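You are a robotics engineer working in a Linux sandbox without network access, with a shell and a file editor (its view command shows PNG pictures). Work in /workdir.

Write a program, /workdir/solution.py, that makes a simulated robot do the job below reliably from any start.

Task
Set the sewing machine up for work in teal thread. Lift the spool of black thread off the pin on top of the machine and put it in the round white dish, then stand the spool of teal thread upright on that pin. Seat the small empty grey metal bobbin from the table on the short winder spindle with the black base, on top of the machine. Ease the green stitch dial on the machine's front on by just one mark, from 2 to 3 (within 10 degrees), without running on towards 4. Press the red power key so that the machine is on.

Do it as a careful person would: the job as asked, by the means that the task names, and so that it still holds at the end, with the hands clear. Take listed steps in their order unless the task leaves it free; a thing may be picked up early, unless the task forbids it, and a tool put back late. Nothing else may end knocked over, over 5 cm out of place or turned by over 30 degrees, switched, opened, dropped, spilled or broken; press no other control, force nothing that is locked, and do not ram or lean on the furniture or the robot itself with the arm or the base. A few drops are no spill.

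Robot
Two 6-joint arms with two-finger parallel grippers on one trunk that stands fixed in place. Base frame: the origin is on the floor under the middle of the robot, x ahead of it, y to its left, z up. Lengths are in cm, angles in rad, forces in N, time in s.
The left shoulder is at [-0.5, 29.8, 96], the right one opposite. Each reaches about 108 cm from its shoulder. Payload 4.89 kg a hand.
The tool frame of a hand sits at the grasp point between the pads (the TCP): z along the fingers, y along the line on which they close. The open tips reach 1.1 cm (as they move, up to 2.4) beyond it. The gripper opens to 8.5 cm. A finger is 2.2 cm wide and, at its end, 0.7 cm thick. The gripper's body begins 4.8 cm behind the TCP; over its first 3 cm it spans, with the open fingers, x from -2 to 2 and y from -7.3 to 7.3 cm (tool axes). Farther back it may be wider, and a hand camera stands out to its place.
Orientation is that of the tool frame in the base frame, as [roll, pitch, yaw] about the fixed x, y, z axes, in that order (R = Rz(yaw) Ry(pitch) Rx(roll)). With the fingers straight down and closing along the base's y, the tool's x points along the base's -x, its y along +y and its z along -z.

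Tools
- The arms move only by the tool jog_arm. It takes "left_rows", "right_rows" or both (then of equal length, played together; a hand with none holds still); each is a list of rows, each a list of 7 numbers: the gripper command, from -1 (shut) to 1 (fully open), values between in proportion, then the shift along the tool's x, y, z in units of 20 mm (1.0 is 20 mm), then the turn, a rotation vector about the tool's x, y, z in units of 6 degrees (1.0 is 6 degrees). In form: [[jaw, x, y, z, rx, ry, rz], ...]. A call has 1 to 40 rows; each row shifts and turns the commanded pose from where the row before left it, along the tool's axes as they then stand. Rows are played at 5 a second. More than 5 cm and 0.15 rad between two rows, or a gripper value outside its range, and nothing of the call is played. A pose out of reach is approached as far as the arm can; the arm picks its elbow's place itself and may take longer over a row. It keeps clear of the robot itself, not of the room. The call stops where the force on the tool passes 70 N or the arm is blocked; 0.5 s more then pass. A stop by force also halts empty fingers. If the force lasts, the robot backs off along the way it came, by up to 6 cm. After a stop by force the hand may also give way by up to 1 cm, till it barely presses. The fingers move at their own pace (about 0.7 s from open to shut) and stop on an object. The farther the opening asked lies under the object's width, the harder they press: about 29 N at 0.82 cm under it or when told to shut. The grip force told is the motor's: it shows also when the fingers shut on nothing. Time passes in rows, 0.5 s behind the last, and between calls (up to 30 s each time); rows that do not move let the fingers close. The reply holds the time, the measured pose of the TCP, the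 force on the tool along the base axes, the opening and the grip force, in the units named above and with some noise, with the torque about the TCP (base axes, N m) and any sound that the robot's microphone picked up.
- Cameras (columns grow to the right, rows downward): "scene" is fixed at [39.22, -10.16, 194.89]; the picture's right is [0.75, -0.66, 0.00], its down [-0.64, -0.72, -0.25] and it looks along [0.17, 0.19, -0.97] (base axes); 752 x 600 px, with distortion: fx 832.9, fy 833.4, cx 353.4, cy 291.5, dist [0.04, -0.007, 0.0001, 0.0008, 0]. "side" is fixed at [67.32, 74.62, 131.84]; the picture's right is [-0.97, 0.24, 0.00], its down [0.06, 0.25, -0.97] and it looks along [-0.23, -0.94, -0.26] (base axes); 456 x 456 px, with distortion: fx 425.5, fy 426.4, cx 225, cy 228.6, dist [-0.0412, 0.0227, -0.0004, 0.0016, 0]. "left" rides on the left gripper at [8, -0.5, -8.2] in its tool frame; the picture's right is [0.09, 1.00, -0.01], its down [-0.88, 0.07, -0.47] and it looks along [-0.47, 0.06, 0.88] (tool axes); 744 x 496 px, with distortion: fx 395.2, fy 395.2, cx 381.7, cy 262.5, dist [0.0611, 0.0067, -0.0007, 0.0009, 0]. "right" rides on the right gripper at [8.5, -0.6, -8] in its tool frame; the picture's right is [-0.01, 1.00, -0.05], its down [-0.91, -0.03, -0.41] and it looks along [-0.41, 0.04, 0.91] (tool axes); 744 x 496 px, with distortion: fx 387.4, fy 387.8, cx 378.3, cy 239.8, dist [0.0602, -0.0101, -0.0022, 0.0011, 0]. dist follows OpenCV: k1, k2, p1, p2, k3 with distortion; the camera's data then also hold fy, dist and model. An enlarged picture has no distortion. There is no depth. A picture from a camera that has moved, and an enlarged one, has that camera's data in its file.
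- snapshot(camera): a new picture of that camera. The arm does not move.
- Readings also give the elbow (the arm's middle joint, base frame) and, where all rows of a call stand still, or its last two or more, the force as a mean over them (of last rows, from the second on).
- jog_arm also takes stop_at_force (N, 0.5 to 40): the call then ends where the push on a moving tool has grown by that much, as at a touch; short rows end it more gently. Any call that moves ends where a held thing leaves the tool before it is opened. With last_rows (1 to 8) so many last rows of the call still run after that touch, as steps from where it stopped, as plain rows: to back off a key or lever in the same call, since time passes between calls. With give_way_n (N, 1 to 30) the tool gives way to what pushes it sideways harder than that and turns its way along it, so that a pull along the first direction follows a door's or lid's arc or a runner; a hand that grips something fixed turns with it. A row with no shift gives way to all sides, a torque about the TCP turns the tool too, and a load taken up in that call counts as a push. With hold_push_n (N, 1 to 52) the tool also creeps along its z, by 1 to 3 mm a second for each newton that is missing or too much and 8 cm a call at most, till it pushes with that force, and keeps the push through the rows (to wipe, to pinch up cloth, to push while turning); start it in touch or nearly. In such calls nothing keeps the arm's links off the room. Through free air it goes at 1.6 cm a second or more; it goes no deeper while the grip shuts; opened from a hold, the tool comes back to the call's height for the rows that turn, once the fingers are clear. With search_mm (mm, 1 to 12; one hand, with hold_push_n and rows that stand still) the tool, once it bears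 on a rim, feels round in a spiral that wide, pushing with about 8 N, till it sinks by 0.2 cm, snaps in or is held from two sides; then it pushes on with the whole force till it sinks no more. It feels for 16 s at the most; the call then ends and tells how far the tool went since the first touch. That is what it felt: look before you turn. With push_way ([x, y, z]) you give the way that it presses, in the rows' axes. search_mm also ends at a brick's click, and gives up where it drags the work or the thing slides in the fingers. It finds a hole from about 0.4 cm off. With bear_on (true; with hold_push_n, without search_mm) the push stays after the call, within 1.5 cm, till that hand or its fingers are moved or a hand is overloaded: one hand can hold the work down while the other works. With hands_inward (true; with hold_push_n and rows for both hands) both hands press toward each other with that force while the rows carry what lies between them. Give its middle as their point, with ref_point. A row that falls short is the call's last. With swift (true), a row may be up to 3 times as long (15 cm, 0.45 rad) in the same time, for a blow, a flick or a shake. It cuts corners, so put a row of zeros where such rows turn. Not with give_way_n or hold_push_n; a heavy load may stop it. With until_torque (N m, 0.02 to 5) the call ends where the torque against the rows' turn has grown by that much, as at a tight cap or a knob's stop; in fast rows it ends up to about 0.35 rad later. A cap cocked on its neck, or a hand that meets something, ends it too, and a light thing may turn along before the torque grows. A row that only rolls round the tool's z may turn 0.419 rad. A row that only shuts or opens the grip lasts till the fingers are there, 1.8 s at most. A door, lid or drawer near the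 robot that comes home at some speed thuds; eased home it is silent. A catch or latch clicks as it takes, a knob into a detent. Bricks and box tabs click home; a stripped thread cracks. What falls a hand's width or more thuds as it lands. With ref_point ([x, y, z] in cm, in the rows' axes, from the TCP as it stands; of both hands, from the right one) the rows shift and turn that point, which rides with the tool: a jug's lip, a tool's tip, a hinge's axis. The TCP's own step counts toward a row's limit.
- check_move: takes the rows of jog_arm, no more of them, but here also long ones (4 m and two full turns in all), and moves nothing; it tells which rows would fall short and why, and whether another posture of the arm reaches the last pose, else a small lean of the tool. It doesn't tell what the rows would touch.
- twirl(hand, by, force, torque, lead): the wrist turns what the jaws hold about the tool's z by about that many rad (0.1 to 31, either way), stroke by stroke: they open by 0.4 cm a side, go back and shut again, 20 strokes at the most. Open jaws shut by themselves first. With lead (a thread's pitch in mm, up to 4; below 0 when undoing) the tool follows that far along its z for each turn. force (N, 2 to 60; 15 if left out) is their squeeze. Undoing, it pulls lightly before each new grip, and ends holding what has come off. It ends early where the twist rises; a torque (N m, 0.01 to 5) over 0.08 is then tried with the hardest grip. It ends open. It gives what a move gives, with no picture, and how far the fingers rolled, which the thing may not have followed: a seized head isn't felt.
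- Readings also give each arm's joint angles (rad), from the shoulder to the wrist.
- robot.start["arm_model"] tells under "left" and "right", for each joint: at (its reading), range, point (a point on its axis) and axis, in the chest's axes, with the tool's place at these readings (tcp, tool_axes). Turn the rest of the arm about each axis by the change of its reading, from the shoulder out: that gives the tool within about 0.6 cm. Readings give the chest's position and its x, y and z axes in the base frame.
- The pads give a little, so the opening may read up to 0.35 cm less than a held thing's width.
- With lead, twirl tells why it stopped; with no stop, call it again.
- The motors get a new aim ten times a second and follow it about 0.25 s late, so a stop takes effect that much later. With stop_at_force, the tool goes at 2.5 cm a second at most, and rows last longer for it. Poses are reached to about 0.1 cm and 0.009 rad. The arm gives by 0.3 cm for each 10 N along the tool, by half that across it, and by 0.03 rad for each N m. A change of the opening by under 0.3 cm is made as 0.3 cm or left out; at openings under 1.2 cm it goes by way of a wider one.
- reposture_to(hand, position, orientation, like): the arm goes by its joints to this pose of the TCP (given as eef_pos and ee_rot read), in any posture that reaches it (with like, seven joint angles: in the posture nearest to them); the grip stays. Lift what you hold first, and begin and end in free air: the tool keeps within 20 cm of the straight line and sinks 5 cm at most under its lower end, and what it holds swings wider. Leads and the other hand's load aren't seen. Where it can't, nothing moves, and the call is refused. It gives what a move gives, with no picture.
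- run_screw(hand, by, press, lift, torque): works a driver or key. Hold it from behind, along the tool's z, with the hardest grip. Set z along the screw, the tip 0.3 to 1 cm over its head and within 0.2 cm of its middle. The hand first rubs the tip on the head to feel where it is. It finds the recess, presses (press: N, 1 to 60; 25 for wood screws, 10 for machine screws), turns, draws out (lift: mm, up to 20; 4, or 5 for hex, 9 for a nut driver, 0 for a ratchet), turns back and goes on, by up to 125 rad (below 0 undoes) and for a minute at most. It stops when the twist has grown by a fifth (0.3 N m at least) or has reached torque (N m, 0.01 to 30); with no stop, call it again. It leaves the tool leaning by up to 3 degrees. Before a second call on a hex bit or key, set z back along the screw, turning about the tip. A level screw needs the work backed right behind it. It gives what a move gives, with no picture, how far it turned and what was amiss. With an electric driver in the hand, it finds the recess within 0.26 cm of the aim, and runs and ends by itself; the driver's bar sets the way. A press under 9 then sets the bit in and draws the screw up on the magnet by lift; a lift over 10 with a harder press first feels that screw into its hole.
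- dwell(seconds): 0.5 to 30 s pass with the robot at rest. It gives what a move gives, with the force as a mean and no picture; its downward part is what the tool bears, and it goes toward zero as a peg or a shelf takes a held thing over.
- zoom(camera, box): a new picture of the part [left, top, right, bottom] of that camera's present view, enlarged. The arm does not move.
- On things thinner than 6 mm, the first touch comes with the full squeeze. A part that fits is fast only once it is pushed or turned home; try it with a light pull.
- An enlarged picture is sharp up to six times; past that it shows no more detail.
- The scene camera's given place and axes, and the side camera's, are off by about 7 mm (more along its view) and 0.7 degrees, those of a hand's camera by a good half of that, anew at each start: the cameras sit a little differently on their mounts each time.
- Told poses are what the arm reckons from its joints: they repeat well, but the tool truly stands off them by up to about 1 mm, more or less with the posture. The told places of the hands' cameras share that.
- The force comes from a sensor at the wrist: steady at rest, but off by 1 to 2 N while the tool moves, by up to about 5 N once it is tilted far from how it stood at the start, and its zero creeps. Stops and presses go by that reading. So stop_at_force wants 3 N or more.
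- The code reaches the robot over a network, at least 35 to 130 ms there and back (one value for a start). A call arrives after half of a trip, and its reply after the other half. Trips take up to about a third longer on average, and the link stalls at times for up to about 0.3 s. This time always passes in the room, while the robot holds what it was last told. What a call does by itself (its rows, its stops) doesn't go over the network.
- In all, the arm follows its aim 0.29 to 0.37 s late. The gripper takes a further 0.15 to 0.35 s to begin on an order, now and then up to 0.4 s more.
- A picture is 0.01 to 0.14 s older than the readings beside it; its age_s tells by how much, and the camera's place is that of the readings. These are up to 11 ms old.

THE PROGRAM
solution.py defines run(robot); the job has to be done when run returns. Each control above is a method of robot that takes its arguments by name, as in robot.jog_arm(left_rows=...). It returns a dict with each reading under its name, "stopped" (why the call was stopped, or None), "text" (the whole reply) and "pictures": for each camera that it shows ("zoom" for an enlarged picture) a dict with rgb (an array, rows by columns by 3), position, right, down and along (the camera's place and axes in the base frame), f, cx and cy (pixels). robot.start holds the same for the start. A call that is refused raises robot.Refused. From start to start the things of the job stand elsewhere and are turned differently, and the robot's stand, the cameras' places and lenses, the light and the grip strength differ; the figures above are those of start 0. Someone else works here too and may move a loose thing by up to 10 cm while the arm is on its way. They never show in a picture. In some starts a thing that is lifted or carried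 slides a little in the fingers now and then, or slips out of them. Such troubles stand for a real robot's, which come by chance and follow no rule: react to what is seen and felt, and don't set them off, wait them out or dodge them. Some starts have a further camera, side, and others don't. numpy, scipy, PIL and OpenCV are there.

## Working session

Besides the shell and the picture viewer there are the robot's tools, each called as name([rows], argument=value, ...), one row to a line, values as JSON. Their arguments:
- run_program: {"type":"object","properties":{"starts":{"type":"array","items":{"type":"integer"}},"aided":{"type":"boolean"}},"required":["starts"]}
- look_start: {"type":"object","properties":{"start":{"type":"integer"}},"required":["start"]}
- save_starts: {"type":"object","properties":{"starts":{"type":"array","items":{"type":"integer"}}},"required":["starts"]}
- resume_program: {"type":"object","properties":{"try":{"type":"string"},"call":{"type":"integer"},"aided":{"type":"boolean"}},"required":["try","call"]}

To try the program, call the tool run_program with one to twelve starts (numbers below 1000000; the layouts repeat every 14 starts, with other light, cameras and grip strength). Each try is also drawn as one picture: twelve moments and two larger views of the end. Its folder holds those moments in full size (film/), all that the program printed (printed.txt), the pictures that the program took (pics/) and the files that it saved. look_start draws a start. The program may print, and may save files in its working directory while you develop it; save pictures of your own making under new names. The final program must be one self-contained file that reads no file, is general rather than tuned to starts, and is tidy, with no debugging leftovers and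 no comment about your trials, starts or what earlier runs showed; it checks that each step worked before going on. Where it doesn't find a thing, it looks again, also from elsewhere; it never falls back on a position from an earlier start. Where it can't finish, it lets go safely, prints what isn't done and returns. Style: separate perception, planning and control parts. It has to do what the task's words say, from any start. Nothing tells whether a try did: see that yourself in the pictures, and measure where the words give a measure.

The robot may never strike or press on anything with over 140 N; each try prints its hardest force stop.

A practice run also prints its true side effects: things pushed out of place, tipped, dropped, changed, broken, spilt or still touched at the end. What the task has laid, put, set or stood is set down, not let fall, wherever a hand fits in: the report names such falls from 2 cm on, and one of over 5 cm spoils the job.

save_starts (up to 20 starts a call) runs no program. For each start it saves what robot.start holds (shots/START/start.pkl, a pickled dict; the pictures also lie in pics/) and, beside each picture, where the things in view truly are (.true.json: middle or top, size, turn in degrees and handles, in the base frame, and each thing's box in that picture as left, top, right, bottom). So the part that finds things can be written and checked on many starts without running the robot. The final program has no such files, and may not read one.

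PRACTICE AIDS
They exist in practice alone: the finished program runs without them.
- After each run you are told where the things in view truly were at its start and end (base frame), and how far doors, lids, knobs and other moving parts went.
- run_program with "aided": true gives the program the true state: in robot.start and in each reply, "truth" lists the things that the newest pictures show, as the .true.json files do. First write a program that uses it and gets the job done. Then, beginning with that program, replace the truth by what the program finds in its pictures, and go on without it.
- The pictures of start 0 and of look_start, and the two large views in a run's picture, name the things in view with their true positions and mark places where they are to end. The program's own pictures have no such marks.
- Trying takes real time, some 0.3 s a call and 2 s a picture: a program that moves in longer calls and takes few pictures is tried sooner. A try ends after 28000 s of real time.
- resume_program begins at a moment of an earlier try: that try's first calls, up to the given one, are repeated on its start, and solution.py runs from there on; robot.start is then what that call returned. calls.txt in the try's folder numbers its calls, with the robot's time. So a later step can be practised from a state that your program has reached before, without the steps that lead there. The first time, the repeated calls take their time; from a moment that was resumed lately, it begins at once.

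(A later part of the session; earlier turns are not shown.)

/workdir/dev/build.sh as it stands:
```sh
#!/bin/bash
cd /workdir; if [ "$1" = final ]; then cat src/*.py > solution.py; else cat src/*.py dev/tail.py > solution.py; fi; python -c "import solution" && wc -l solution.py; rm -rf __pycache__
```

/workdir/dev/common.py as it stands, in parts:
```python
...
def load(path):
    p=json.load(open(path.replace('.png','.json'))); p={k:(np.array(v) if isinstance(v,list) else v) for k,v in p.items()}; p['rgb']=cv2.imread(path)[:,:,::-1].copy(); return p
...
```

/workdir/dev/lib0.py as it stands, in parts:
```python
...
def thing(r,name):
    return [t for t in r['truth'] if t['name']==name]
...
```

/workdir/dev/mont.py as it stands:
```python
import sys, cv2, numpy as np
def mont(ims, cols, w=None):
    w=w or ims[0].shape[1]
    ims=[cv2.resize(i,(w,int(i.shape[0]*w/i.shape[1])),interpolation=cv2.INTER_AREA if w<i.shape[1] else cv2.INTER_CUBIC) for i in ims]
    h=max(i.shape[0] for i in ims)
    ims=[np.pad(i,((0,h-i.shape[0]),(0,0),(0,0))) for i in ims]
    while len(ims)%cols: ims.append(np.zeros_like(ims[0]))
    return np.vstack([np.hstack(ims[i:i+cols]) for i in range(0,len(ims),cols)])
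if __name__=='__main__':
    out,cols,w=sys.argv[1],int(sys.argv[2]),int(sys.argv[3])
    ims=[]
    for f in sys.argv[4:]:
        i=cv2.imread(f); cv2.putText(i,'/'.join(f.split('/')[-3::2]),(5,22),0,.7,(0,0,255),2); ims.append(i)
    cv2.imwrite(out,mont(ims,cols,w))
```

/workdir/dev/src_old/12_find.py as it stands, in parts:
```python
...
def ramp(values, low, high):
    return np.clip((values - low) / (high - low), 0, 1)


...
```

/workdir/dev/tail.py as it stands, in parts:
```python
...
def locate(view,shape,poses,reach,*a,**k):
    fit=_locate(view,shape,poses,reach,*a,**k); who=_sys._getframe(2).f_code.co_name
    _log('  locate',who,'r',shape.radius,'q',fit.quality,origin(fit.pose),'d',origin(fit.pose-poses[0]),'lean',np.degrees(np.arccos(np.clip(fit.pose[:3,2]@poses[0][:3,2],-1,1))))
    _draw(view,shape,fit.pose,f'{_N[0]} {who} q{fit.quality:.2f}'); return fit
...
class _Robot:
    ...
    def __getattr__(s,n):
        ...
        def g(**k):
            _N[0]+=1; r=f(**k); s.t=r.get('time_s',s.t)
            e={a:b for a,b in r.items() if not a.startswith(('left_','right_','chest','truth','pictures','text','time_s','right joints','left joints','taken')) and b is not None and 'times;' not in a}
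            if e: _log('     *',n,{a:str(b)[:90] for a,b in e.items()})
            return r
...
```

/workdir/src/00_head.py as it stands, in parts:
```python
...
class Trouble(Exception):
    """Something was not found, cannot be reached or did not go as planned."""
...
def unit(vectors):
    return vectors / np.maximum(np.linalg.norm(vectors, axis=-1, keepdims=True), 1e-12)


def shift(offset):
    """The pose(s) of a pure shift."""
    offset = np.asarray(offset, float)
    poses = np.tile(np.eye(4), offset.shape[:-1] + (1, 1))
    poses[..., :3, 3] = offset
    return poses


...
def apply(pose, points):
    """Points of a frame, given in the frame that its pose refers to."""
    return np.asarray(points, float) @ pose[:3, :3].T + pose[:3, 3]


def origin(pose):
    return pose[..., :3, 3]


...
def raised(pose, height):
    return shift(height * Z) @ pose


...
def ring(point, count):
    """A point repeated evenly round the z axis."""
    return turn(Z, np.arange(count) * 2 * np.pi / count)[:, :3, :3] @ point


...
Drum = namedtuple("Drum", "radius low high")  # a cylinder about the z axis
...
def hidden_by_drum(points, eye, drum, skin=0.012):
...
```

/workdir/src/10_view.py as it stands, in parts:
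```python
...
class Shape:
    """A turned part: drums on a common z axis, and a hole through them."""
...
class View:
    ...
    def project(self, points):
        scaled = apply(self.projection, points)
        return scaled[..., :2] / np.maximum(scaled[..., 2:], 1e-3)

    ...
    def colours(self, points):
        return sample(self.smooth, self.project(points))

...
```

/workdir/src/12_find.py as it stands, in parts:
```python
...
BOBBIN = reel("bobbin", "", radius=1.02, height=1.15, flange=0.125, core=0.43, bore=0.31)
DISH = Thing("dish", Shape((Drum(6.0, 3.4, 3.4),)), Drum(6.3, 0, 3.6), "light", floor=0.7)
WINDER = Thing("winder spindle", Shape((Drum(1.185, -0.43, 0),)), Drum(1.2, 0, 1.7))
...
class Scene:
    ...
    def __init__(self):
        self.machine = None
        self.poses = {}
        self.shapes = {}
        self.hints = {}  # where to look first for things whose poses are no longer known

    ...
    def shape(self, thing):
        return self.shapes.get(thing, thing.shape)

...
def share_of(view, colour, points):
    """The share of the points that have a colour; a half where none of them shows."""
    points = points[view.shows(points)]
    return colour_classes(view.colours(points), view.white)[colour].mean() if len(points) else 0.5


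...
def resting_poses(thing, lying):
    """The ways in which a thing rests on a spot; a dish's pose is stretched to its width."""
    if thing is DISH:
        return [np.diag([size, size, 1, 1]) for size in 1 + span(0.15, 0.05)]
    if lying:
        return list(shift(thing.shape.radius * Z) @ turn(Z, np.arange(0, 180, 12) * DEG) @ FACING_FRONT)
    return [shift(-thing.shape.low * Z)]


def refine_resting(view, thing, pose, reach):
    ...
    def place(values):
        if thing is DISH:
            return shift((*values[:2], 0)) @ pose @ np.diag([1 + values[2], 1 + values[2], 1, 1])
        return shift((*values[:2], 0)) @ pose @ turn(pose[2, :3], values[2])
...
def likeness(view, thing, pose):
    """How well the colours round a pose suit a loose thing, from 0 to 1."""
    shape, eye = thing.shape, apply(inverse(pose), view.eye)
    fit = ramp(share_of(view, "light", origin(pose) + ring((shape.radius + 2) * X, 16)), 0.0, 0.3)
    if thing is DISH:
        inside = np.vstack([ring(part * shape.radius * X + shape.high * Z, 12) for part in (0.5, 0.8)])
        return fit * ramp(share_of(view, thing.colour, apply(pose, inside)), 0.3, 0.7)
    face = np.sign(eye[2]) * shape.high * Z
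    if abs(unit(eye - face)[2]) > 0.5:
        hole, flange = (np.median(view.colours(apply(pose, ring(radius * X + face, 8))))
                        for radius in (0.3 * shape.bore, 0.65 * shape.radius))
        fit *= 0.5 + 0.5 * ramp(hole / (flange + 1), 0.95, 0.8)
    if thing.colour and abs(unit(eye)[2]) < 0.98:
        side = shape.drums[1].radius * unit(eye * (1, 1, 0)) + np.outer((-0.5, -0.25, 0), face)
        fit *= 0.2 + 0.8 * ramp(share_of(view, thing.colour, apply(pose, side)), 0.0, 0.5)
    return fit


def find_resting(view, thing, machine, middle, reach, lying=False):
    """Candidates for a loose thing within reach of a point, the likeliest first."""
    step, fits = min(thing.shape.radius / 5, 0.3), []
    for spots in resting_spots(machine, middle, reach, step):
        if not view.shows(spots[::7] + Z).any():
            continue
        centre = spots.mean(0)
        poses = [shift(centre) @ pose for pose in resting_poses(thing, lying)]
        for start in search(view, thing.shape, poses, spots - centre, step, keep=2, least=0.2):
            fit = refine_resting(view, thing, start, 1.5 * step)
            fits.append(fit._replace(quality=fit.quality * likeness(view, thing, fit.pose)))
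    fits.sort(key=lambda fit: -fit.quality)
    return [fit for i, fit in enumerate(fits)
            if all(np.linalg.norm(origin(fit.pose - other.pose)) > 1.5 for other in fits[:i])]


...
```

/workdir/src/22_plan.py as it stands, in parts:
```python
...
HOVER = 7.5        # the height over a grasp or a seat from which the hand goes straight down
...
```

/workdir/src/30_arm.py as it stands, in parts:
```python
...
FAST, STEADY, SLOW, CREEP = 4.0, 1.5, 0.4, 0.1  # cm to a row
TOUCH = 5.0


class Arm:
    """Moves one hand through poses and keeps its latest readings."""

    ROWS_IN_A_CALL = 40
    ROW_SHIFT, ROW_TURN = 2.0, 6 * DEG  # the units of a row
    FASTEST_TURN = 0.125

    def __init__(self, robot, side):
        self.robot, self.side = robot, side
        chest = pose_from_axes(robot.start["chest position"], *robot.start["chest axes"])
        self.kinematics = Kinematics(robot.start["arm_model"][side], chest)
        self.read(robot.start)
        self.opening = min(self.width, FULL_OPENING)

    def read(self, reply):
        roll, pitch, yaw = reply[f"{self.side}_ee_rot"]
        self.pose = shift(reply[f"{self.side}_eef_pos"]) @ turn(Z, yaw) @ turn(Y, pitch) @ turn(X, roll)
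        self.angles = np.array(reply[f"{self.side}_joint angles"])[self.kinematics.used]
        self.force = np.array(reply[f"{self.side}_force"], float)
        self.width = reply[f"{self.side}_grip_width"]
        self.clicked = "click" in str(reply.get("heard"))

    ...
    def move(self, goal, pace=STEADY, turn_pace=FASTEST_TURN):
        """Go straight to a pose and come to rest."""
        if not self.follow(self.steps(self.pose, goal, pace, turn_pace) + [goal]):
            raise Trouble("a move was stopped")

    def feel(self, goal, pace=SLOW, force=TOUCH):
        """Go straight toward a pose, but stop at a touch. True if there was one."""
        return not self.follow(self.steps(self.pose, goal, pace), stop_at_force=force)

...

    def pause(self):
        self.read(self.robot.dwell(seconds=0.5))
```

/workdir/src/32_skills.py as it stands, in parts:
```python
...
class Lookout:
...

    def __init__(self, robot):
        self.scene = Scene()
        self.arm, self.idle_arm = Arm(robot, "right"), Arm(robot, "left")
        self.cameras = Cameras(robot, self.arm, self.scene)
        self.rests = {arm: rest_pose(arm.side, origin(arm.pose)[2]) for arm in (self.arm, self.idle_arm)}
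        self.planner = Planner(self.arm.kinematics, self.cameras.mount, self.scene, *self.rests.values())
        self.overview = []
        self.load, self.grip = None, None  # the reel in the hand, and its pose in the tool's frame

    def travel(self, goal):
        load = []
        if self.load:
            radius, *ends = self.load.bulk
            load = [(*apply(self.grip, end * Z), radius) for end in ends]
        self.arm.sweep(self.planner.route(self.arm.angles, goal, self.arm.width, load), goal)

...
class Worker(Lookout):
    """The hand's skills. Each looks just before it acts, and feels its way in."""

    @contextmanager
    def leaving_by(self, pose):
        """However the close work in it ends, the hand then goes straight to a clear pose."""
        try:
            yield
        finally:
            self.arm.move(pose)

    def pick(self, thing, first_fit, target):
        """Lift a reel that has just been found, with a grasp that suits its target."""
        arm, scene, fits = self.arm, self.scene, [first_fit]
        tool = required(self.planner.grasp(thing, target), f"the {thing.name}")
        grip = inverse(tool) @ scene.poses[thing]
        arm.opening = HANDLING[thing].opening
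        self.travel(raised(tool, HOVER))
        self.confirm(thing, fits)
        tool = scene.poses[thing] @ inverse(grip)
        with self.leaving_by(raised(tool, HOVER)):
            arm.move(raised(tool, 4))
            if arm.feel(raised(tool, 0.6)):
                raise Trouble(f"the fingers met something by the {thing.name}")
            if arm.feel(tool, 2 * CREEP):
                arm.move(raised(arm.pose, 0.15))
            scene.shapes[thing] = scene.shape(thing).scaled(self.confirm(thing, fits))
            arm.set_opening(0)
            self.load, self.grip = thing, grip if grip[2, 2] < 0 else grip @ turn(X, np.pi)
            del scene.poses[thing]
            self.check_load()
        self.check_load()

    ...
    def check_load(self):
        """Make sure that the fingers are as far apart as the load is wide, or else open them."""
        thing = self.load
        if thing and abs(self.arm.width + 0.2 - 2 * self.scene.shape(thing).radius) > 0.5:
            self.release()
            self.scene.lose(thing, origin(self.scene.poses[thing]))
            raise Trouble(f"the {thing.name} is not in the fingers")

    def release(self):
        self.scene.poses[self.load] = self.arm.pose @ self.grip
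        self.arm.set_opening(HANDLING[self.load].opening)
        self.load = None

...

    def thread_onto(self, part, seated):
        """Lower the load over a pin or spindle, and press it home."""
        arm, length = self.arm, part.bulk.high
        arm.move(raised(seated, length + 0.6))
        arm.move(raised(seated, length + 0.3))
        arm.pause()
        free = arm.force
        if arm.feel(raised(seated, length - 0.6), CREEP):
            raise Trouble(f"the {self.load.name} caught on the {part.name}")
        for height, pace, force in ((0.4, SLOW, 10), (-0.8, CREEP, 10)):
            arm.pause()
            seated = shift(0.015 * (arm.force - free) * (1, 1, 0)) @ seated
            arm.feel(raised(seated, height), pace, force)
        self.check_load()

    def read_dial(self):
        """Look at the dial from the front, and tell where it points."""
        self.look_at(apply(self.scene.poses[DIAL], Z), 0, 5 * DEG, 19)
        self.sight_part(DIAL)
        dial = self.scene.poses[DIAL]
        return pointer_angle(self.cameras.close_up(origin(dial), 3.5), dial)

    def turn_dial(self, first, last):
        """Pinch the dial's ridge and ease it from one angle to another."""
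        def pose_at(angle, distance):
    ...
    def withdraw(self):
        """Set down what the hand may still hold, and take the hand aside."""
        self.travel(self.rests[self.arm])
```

```bash
cd /workdir; grep -A200 'sight_part r 1.1' runs/009_start8/log.txt | head -32 | cut -c1-200; for s in 1 2 3 4 7 8; do echo == $s; grep -E 'find_machine|correction|size|lamp|pointer|heard|resting .* 40 ' runs/009_start$s/log.txt | cut -c1-170| sed 's/ cpu.*//' | awk '/pointer|lamp|size|find_m/{printf "%s ",$0; next}{print}'; done
```

```text
[85]   locate sight_part r 1.18 q 0.85 [ 68.59  10.74 108.06] d [-0.04  0.01 -0.  ] lean 0.00
[86]   locate sight_load r 1.03 q 0.81 [ 68.63  10.76 116.01] d [-0.02  0.03 -0.1 ] lean 0.38
[87] thread_onto move 5   [ 68.29  10.51 113.26] err [0.03 0.01 0.  ] az30 tilt19 F [0.5 0.4 0.2] w 2.03
[88] thread_onto move 2   [ 68.28  10.52 112.94] err [ 0.02  0.02 -0.02] az29 tilt19 F [0.8 0.1 0.4] w 2.03
[90]      * jog_arm {'stopped': 'stopped in row 9 (right hand): the force on the tool changed by as much as was asked; the ', 'stopped in row 9 (right hand)': 'the force on the tool changed by as much
[90] thread_onto feel 9 {'stop_at_force': 5.0} STOP [ 68.25  10.46 112.29] err [-0.01 -0.04  0.23] az29 tilt20 F [1.5 0.3 0.4] w 2.03
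[90] TROUBLE the bobbin caught on the winder spindle
[91] leaving_by move 6   [ 68.23  10.55 118.51] err [-0.03  0.05  0.05] az30 tilt19 F [ 1.1  0.1 -0.5] w 2.03
[92] travel sweep 3   [ 68.24  10.56 118.5 ] err [-0.02  0.06  0.04] az29 tilt19 F [ 1.4  0.  -0.5] w 2.03
[93]   locate sight_part r 1.18 q 0.86 [ 68.63  10.64 108.07] d [ 0.04 -0.1   0.01] lean 0.00
[94]   locate sight_load r 1.03 q 0.82 [ 68.59  10.74 116.23] d [ 0.03 -0.06  0.05] lean 4.20
[95] thread_onto move 5   [ 68.47  10.45 113.21] err [ 0.05 -0.1  -0.02] az29 tilt15 F [ 0.8 -0.1  0.4] w 2.03
[96] thread_onto move 2   [ 68.45  10.59 112.91] err [ 0.03  0.04 -0.02] az30 tilt15 F [ 0.3 -0.1  0.7] w 2.03
[98] thread_onto feel 9 {'stop_at_force': 5.0}  [ 68.44  10.57 112.12] err [0.02 0.02 0.09] az29 tilt15 F [1.  0.4 0. ] w 2.03
[100] thread_onto feel 2 {'stop_at_force': 10}  [ 68.45  10.56 111.32] err [ 0.02  0.   -0.01] az29 tilt15 F [1.4 0.3 0.6] w 2.03
[102]      * jog_arm {'stopped': 'stopped in row 12 (right hand): the force on the tool changed by as much as was asked; the', 'stopped in row 12 (right hand)': 'the force on the tool changed by as mu
[102] thread_onto feel 12 {'stop_at_force': 10} STOP [ 68.4   10.54 110.88] err [-0.05 -0.02  0.75] az29 tilt16 F [1.2 0.2 2.1] w 2.03
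[103] release set_opening 2   [ 68.4   10.54 110.87] err [ 0.    0.   -0.01] az29 tilt15 F [0.7 0.1 0.4] w 3.64
[104] leaving_by move 7   [ 68.39  10.55 118.41] err [-0.03 -0.   -0.02] az29 tilt15 F [ 0.8  0.2 -0.3] w 3.64
[105]   locate place r 1.03 q 0.81 [ 68.66  10.62 108.57] d [ 0.03 -0.02 -0.02] lean 0.44
[106] travel sweep 15   [ 53.17   8.58 105.07] err [-0.02  0.01  0.03] az15 tilt59 F [0.1 1.6 2.1] w 3.60
[107]   locate sight_part r 2.40 q 1.00 [ 62.3    9.8  101.41] d [-0.1   0.05 -0.  ] lean 0.00
[108]   pointer_angle -30.85 cpu 0.00
[109] travel sweep 10   [ 53.74   8.93 101.79] err [-0.04 -0.04  0.02] az7 tilt81 F [-1.7  2.1  2.9] w 2.20
[110] turn_dial move 4   [ 57.31   9.43 101.74] err [ 0.06  0.03 -0.03] az7 tilt81 F [-2.3  1.7  2.5] w 2.20
[111] turn_dial feel 11 {'stop_at_force': 5.0}  [ 58.97   9.63 101.76] err [ 0.03  0.02 -0.01] az7 tilt81 F [-2.5  1.4  2.5] w 2.20
[112] turn_dial move 2   [ 58.82   9.6  101.77] err [ 0.05  0.01 -0.  ] az7 tilt81 F [-2.5  1.8  2.5] w 2.20
[113] turn_dial set_opening 2   [ 58.82   9.61 101.76] err [ 0.    0.01 -0.01] az7 tilt81 F [-2.8  1.7  2.3] w 0.79
[114] turn_dial move 22   [ 58.87   9.19 101.77] err [ 0.04  0.02 -0.  ] az7 tilt81 F [-0.5  4.8  3. ] w 0.79
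[115] turn_dial set_opening 2   [ 58.86   9.18 101.81] err [-0.01 -0.01  0.04] az6 tilt81 F [-1.8  1.2  2.4] w 2.20
[116] turn_dial move 5   [ 53.86   8.57 101.74] err [-0.04  0.01 -0.07] az6 tilt81 F [-1.3  2.1  2.6] w 2.20
[117] travel sweep 10   [ 53.2    8.58 105.11] err [ 0.02 -0.06  0.08] az15 tilt59 F [-0.1  1.5  2.1] w 2.20
== 1
[5]   find_machine [ 68.34  -0.28 108.  ] -3.60 [7]   find_machine [ 68.28   0.01 108.  ] -3.29 [24]   correction [ 0.1   0.28 -0.26] [-0.16 -0.43 -0.12]
[24]     6 [ 68.52   0.76 108.22] size1.001 miss max 0.012 rms 0.006 [24]     6 [ 71.36   8.66 110.89] size1.003 miss max 0.017 rms 0.006 [24]   resting dish 40 (False,) {} [([51.5, 0.4, 80.8], 1.0), ([96.6, -17.7, 80.8], 0.5), ([61.2, 27.9, 88.1], 0.5)]
[28]   resting black spool 40 (False,) {} [([71.1, 7.5, 110.7], 0.67), ([61.6, -5.6, 83.3], 0.23), ([76.0, -11.7, 83.3], 0.22)]
[49]   resting teal spool 40 (False,) {} [([38.2, -4.9, 83.3], 0.49), ([61.6, -5.6, 83.3], 0.23), ([76.0, -11.7, 83.3], 0.22)]
[74]   resting bobbin 40 (False,) {} [([37.4, 15.3, 81.4], 0.91), ([31.6, 26.4, 81.4], 0.34), ([34.8, 27.5, 81.4], 0.33)]
[102]   pointer_angle -30.98 [113]   pointer_angle 30.16 [115]   lamp_glow 1.13 [119]      * jog_arm {'stopped': 'stopped in row 15 (right hand): the force on the tool changed by as much as was asked; the', 'heard': 'click', 'stopped in row 15 (right
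[122]   lamp_glow 1.40 == 2
[5]   find_machine [ 73.77  -0.69 107.3 ] -2.10 [7]   find_machine [ 73.77  -0.69 107.3 ] -2.10 [24]   correction [0.05 0.07 0.24] [ 0.06 -0.35 -0.11]
[24]     6 [ 73.99  -0.4  107.19] size0.999 miss max 0.018 rms 0.008 [24]     6 [ 76.68   7.51 109.87] size1.000 miss max 0.022 rms 0.008 [24]   resting dish 40 (False,) {} [([47.7, 0.0, 79.8], 1.0), ([77.8, -12.3, 79.8], 0.55), ([68.8, 27.0, 87.1], 0.54)]
[28]   resting black spool 40 (False,) {} [([58.5, -16.3, 82.3], 0.88), ([76.3, 8.1, 109.7], 0.81), ([47.1, -13.1, 82.3], 0.28)]
[51]   resting teal spool 40 (False,) {} [([58.5, -16.3, 82.3], 0.88), ([47.1, -13.1, 82.3], 0.28), ([49.9, -2.5, 82.3], 0.19)]
[76]   resting bobbin 40 (False,) {} [([41.3, 14.5, 80.3], 0.85), ([69.1, 24.7, 87.7], 0.54), ([57.2, -16.7, 80.3], 0.51)]
[104]   pointer_angle -29.79 [115]   pointer_angle 30.17 [117]   lamp_glow 1.09 [121]      * jog_arm {'stopped': 'stopped in row 15 (right hand): the force on the tool changed by as much as was asked; the', 'heard': 'click', 'stopped in row 15 (right
[124]   lamp_glow 1.40 == 3
[5]   find_machine [ 71.01  -2.3  106.5 ] -1.20 [7]   find_machine [ 70.91  -2.6  106.5 ] -1.20 [24]   correction [ 0.2  -0.07  0.95] [-0.21 -0.42  0.  ]
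[24]     6 [ 70.5   -2.78 107.2 ] size0.998 miss max 0.017 rms 0.008 [24]     6 [ 73.15   5.16 109.89] size1.003 miss max 0.013 rms 0.008 [24]   resting dish 40 (False,) {} [([46.9, -2.1, 79.8], 0.94), ([75.4, -16.3, 79.8], 0.44), ([69.8, -7.6, 106.8], 0.4)]
[28]   resting black spool 40 (False,) {} [([55.5, -19.6, 82.3], 0.8), ([73.6, 5.2, 109.7], 0.69), ([57.2, -19.4, 82.3], 0.29)]
[51]   resting teal spool 40 (False,) {} [([55.5, -19.6, 82.3], 0.8), ([57.2, -19.4, 82.3], 0.29), ([70.2, -19.1, 82.3], 0.27)]
[76]   resting bobbin 40 (False,) {} [([52.6, 11.2, 80.3], 0.88), ([69.7, -19.6, 80.3], 0.39), ([63.7, 0.0, 87.7], 0.32)]
[104]   pointer_angle -30.44 [115]   pointer_angle 30.32 [117]   lamp_glow 1.11 [121]      * jog_arm {'stopped': 'stopped in row 15 (right hand): the force on the tool changed by as much as was asked; the', 'heard': 'click', 'stopped in row 15 (right
[124]   lamp_glow 1.39 == 4
[5]   find_machine [ 68.62  -2.93 106.1 ] -6.90 [7]   find_machine [ 68.92  -2.93 106.1 ] -6.90 [24]   correction [ 0.13 -0.07 -0.73] [-0.02 -0.08  0.25]
[24]     6 [ 68.28  -2.89 106.63] size1.002 miss max 0.020 rms 0.009 [24]     6 [ 71.76   4.75 109.31] size1.003 miss max 0.023 rms 0.010 [24]   resting dish 40 (False,) {} [([50.4, 1.0, 79.2], 1.0), ([52.2, -0.9, 79.2], 0.48), ([73.3, -14.6, 79.2], 0.48)]
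[47]   resting teal spool 40 (False,) {} [([80.8, -3.2, 81.7], 0.28), ([76.4, 16.7, 89.0], 0.14), ([72.7, 6.4, 109.1], 0.14)]
[47]   resting teal spool 40 (False,) {} [([79.8, -5.0, 81.7], 0.47), ([74.8, 13.6, 109.1], 0.37), ([71.4, 4.1, 109.1], 0.12)]
[74]   resting bobbin 40 (False,) {} [([42.6, 16.3, 79.8], 0.78), ([73.0, 5.7, 107.2], 0.36), ([53.0, 3.7, 79.8], 0.33)]
[102]   pointer_angle -29.95 [113]   pointer_angle 30.48 [115]   lamp_glow 1.19 [119]      * jog_arm {'stopped': 'stopped in row 16 (right hand): the force on the tool changed by as much as was asked; the', 'heard': 'click', 'stopped in row 16 (right
[122]   lamp_glow 1.39 == 7
[5]   find_machine [ 59.1  -4.1 107.2] 0.00 [7]   find_machine [ 59.2  -4.1 107.2] 0.00 [24]   correction [ 0.16 -0.37  0.08] [0.07 0.05 0.18]
[24]     6 [ 58.77  -4.24 107.51] size1.000 miss max 0.007 rms 0.004 [24]     6 [ 61.33   3.74 110.18] size1.001 miss max 0.024 rms 0.007 [24]   resting dish 40 (False,) {} [([35.3, -0.4, 80.1], 1.0), ([52.9, 23.4, 87.4], 0.59), ([62.5, -16.9, 80.1], 0.51)]
[47]   resting teal spool 40 (False,) {} [([45.4, -5.1, 82.6], 0.59), ([27.9, 6.0, 82.6], 0.56), ([27.7, -13.3, 82.6], 0.28)]
[72]   resting bobbin 40 (False,) {} [([27.7, 6.6, 80.7], 1.0), ([23.0, -7.6, 80.7], 0.62), ([67.0, 46.2, 80.7], 0.44)]
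[100]   pointer_angle -30.43 [111]   pointer_angle 30.07 [113]   lamp_glow 1.11 [117]      * jog_arm {'stopped': 'stopped in row 14 (right hand): the force on the tool changed by as much as was asked; the', 'heard': 'click', 'stopped in row 14 (right
[120]   lamp_glow 1.43 == 8
[5]   find_machine [ 70.49   9.84 107.2 ] 5.70 [7]   find_machine [ 68.43  10.96 107.3 ] 6.60 [24]   correction [-0.42 -0.25  0.48] [-0.53 -0.06  0.11]
[24]     6 [ 68.63  10.73 108.06] size0.997 miss max 0.045 rms 0.018 [24]     6 [ 70.12  18.99 110.69] size1.002 miss max 0.026 rms 0.012 [24]   resting dish 40 (False,) {} [([41.9, 6.0, 80.6], 0.98), ([42.2, 7.6, 80.6], 0.68), ([65.6, 25.6, 108.1], 0.53)]
[47]   resting teal spool 40 (False,) {} [([53.2, -5.6, 83.1], 0.82), ([88.6, 15.0, 83.1], 0.16), ([72.1, 18.6, 110.6], 0.15)]
[72]   resting bobbin 40 (False,) {} [([51.0, 17.7, 81.2], 0.72), ([44.1, 11.7, 81.2], 0.34), ([69.6, 10.5, 108.2], 0.28)]
[108]   pointer_angle -30.85 [119]   pointer_angle 29.85 [121]   lamp_glow 1.18 [125]      * jog_arm {'stopped': 'stopped in row 16 (right hand): the force on the tool changed by as much as was asked; the', 'heard': 'click', 'stopped in row 16 (right
[128]   lamp_glow 1.48 
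```

```bash
cd /workdir && for s in 1 2 3 4 7 8; do grep -E 'resting .* (13|2|3) ' runs/009_start$s/log.txt | sed 's/ cpu.*//; s/(False,) {}//; s/\[[-0-9., ]*\],//g; s/resting//' | tr '\n' ' ' | tr -s ' '; echo; done; P=runs/009_start; python dev/mont.py dev/m1.png 3 600 $P\1/pics/028_zoom.png $P\2/pics/028_zoom.png $P\3/pics/028_zoom.png $P\1/pics/042_zoom.png $P\4/pics/099_zoom.png $P\8/pics/094_zoom.png
```

```text
[26] dish 13 [( 0.97), ( 0.54), ( 0.46)] [28] black spool 13 [( 0.37), ( 0.1), ( 0.04)] [28] black spool 13 (True,) {} [( 0.25), ( 0.24), ( 0.11)] [30] black spool 13 [( 0.65), ( 0.1), ( 0.06)] [41] dish 2 [( 0.98)] [49] dish 3 [( 1.0)] [51] teal spool 13 [( 0.7), ( 0.04), ( 0.03)] [76] bobbin 13 [( 0.9), ( 0.25), ( 0.19)] 
[26] dish 13 [( 0.95), ( 0.38), ( 0.35)] [28] black spool 13 [( 0.38), ( 0.18), ( 0.08)] [28] black spool 13 (True,) {} [( 0.19), ( 0.19), ( 0.16)] [30] black spool 13 [( 0.16), ( 0.08), ( 0.08)] [30] black spool 13 (True,) {} [( 0.3), ( 0.18), ( 0.18)] [32] black spool 13 [( 0.53), ( 0.11), ( 0.1)] [43] dish 2 [( 0.95)] [51] dish 3 [( 0.98)] [53] teal spool 13 [( 0.78), ( 0.07), ( 0.03)] [78] bobbin 13 [( 0.92), ( 0.32), ( 0.15)] 
[26] dish 13 [( 0.97), ( 0.39), ( 0.34)] [28] black spool 13 [( 0.37), ( 0.09), ( 0.06)] [28] black spool 13 (True,) {} [( 0.24), ( 0.19), ( 0.18)] [30] black spool 13 [( 0.15), ( 0.11), ( 0.07)] [30] black spool 13 (True,) {} [( 0.19), ( 0.18), ( 0.11)] [32] black spool 13 [( 0.49), ( 0.08), ( 0.06)] [43] dish 2 [( 1.0)] [51] dish 3 [( 0.81)] [53] teal spool 13 [( 0.75), ( 0.1), ( 0.03)] [78] bobbin 13 [( 0.85), ( 0.19), ( 0.13)] 
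[26] dish 13 [( 0.95), ( 0.57), ( 0.51)] [28] black spool 13 [( 0.63), ( 0.37), ( 0.09)] [39] dish 2 [( 0.98)] [47] dish 3 [( 0.98), ( 0.24), ( 0.2)] [50] teal spool 13 [( 0.77), ( 0.04), ( 0.03)] [76] bobbin 13 [( 0.88), ( 0.31), ( 0.3)] 
[26] dish 13 [( 1.0), ( 0.29), ( 0.24)] [28] black spool 13 [( 0.74), ( 0.1), ( 0.09)] [39] dish 2 [( 0.95)] [47] dish 3 [( 1.0)] [49] teal spool 13 [( 0.76), ( 0.21), ( 0.11)] [74] bobbin 13 [( 0.88), ( 0.27), ( 0.21)] 
[26] dish 13 [( 0.95), ( 0.38), ( 0.37)] [28] black spool 13 [( 0.76), ( 0.09), ( 0.04)] [39] dish 2 [( 0.89)] [47] dish 3 [( 0.83)] [49] teal spool 13 [( 0.74), ( 0.09), ( 0.07)] [74] bobbin 13 [( 0.93), ( 0.16), ( 0.16)] [ WARN:0@0.036] global loadsave.cpp:275 findDecoder imread_('runs/009_start1/pics/042_zoom.png'): can't open/read file: check file path/integrity
[ WARN:0@0.036] global loadsave.cpp:275 findDecoder imread_('runs/009_start4/pics/099_zoom.png'): can't open/read file: check file path/integrity
[ WARN:0@0.036] global loadsave.cpp:275 findDecoder imread_('runs/009_start8/pics/094_zoom.png'): can't open/read file: check file path/integrity
Traceback (most recent call last):
  File "/workdir/dev/mont.py", line 14, in <module>
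    cv2.imwrite(out,mont(ims,cols,w))
                    ~~~~^^^^^^^^^^^^
  File "/workdir/dev/mont.py", line 4, in mont
    ims=[cv2.resize(i,(w,int(i.shape[0]*w/i.shape[1])),interpolation=cv2.INTER_AREA if w<i.shape[1] else cv2.INTER_CUBIC) for i in ims]
                             ^^^^^^^
AttributeError: 'NoneType' object has no attribute 'shape'
```

View /workdir/dev/m1.png

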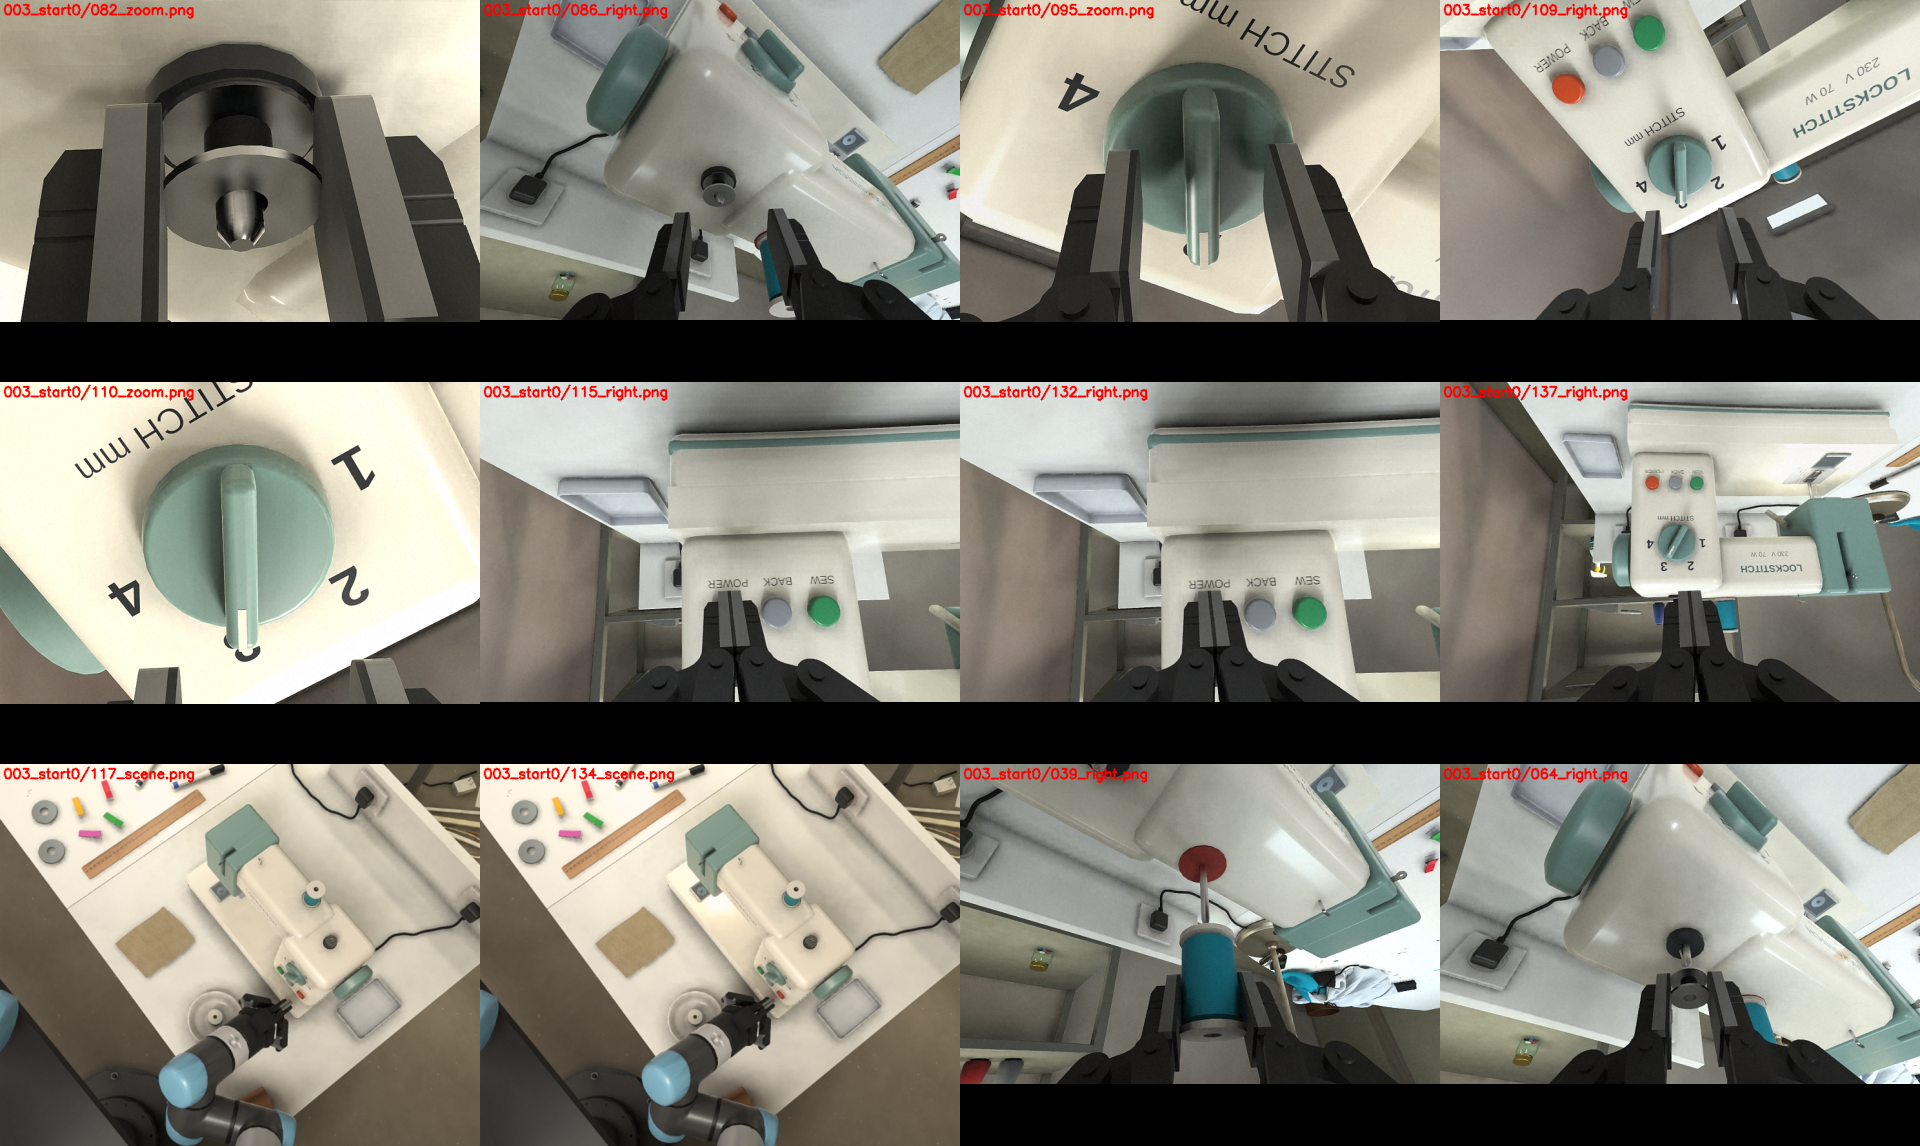

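```bash
cd /workdir && python - <<'EOF'
p='src/12_find.py'; s=open(p).read()
a=s.index("    face = np.sign(eye[2]) * shape.high * Z"); b=s.index("def find_resting")
s=s[:a]+'''    face, core = np.sign(eye[2]) * shape.high * Z, shape.drums[1]
    thread = core.radius * unit(eye * (1, 1, 0)) + np.outer(np.linspace(-0.7, 0.7, 15), face)
    thread = thread[~hidden_by_drum(thread, eye, shape.drums[2 if eye[2] > 0 else 0])]
    pixels = view.project(apply(pose, thread))
    if thing.colour and len(pixels) and np.linalg.norm(pixels[0] - pixels[-1]) > 3:
        return fit * (0.2 + 0.8 * ramp(share_of(view, thing.colour, apply(pose, thread)), 0.05, 0.5))
    hole, flange = (np.median(view.colours(apply(pose, ring(radius * X + face, 8))))
                    for radius in (0.3 * shape.bore, 0.65 * shape.radius))
    hollow = ramp(hole / (flange + 1), 0.95, 0.8) if abs(unit(eye - face)[2]) > 0.5 else 1
    return fit * (0.6 + 0.4 * hollow) * (0.8 if thing.colour else 1)


'''+s[b:]
s=s.replace('Shape((Drum(6.0, 3.4, 3.4),)), Drum(6.3, 0, 3.6)','Shape((Drum(6.0, 3.6, 3.6),)), Drum(6.3, 0, 3.8)')
s=s.replace("np.diag([size, size, 1, 1])","np.diag([size, size, size, 1])").replace("np.diag([1 + values[2], 1 + values[2], 1, 1])","np.diag([1 + values[2]] * 3 + [1])").replace("is stretched to its width","is stretched to its size")
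open(p,'w').write(s)

p='src/32_skills.py'; s=open(p).read()
a=s.index("    def thread_onto("); b=s.index("    def read_dial")
s=s[:a]+'''    def thread_onto(self, part, seated):
        """Lower the load over a pin or spindle, yielding where that pushes it aside, and press it home."""
        def height():
            return origin(arm.pose - seated)[2]

        arm, length = self.arm, part.bulk.high
        arm.move(raised(seated, length + 0.5))
        arm.move(raised(seated, length + 0.15))
        free = arm.force
        for _ in range(30):
            push, depth = arm.force - free, length - height()
            if depth > 1.0:
                break
            if push[2] > (FIRM if depth > 0.4 else LIGHT):
                raise Trouble(f"the {self.load.name} caught on the {part.name}")
            aside = push * (1, 1, 0)
            arm.nudge(arm.GIVE * np.clip(np.linalg.norm(aside) - 0.7, 0, 5) * unit(aside) - CREEP * Z)
        arm.feel(raised(arm.pose, 0.5 - height()), SLOW, LIGHT)
        for force in (LIGHT, FIRM):
            if height() > 0.15:
                arm.feel(raised(arm.pose, -1.5 - height()), CREEP, force)
        self.check_load()

'''+s[b:]
s=s.replace('''        """Set down what the hand may still hold, and take the hand aside."""
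        self.travel(self.rests[self.arm])
''','''        """Put back what the hand may still hold, and take the hand aside."""
        if self.load:
            with suppress(Trouble):
                self.travel(raised(self.picked_at, HOVER))
            with suppress(Trouble), self.leaving_by(self.arm.pose):
                self.arm.feel(raised(self.arm.pose, -50))
                self.release()
        with suppress(Trouble):
            self.travel(self.rests[self.arm])
''')
s=s.replace('''            del scene.poses[thing]
''','''            self.picked_at = tool
            del scene.poses[thing]
''').replace('''    @contextmanager
    def leaving_by''','''    def __init__(self, robot):
        super().__init__(robot)
        self.picked_at = None

    @contextmanager
    def leaving_by''')
open(p,'w').write(s)

p='src/30_arm.py'; s=open(p).read()
s=s.replace("TOUCH = 5.0\n","TOUCH, LIGHT, FIRM = 5.0, 10.0, 30.0             # N\n")
s=s.replace("    FASTEST_TURN = 0.125\n","    FASTEST_TURN = 0.125\n    GIVE = 0.017  # cm by which the hand yields to a sideways push of one newton\n")
a=s.index("    def pause(self)")
s=s[:a].rstrip('\n')+"\n\n\n"
s=s.replace('''    def feel(self''','''    def nudge(self, offset):
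        self.move(shift(offset) @ self.pose)

    def feel(self''')
open(p,'w').write(s)
p='dev/tail.py'; s=open(p).read()
s=s.replace("'r',shape.radius,","'r%.3f'%shape.radius,").replace("'taken'))","'taken','stopped in'))")
open(p,'w').write(s)
EOF
dev/build.sh; ls runs/009_start4/pics | grep png | tr '\n' ' '
```

```text
1540 solution.py
000_left.png 000_right.png 000_scene.png 000_side.png 004_scene.png 005_right.png 006_left.png 009_right.png 010_zoom.png 011_zoom.png 014_zoom.png 015_zoom.png 017_zoom.png 018_zoom.png 021_zoom.png 022_zoom.png 024_zoom.png 025_zoom.png 028_zoom.png 029_zoom.png 032_zoom.png 034_zoom.png 035_zoom.png 038_zoom.png 043_zoom.png 049_zoom.png 050_zoom.png 057_zoom.png 058_zoom.png 062_zoom.png 063_zoom.png 066_zoom.png 071_zoom.png 077_zoom.png 078_zoom.png 092_zoom.png 094_zoom.png 095_zoom.png 098_zoom.png 102_zoom.png 107_zoom.png 108_zoom.png 121_zoom.png 123_zoom.png 124_zoom.png 136_zoom.png 137_zoom.png 139_right.png 140_zoom.png 147_right.png 
```

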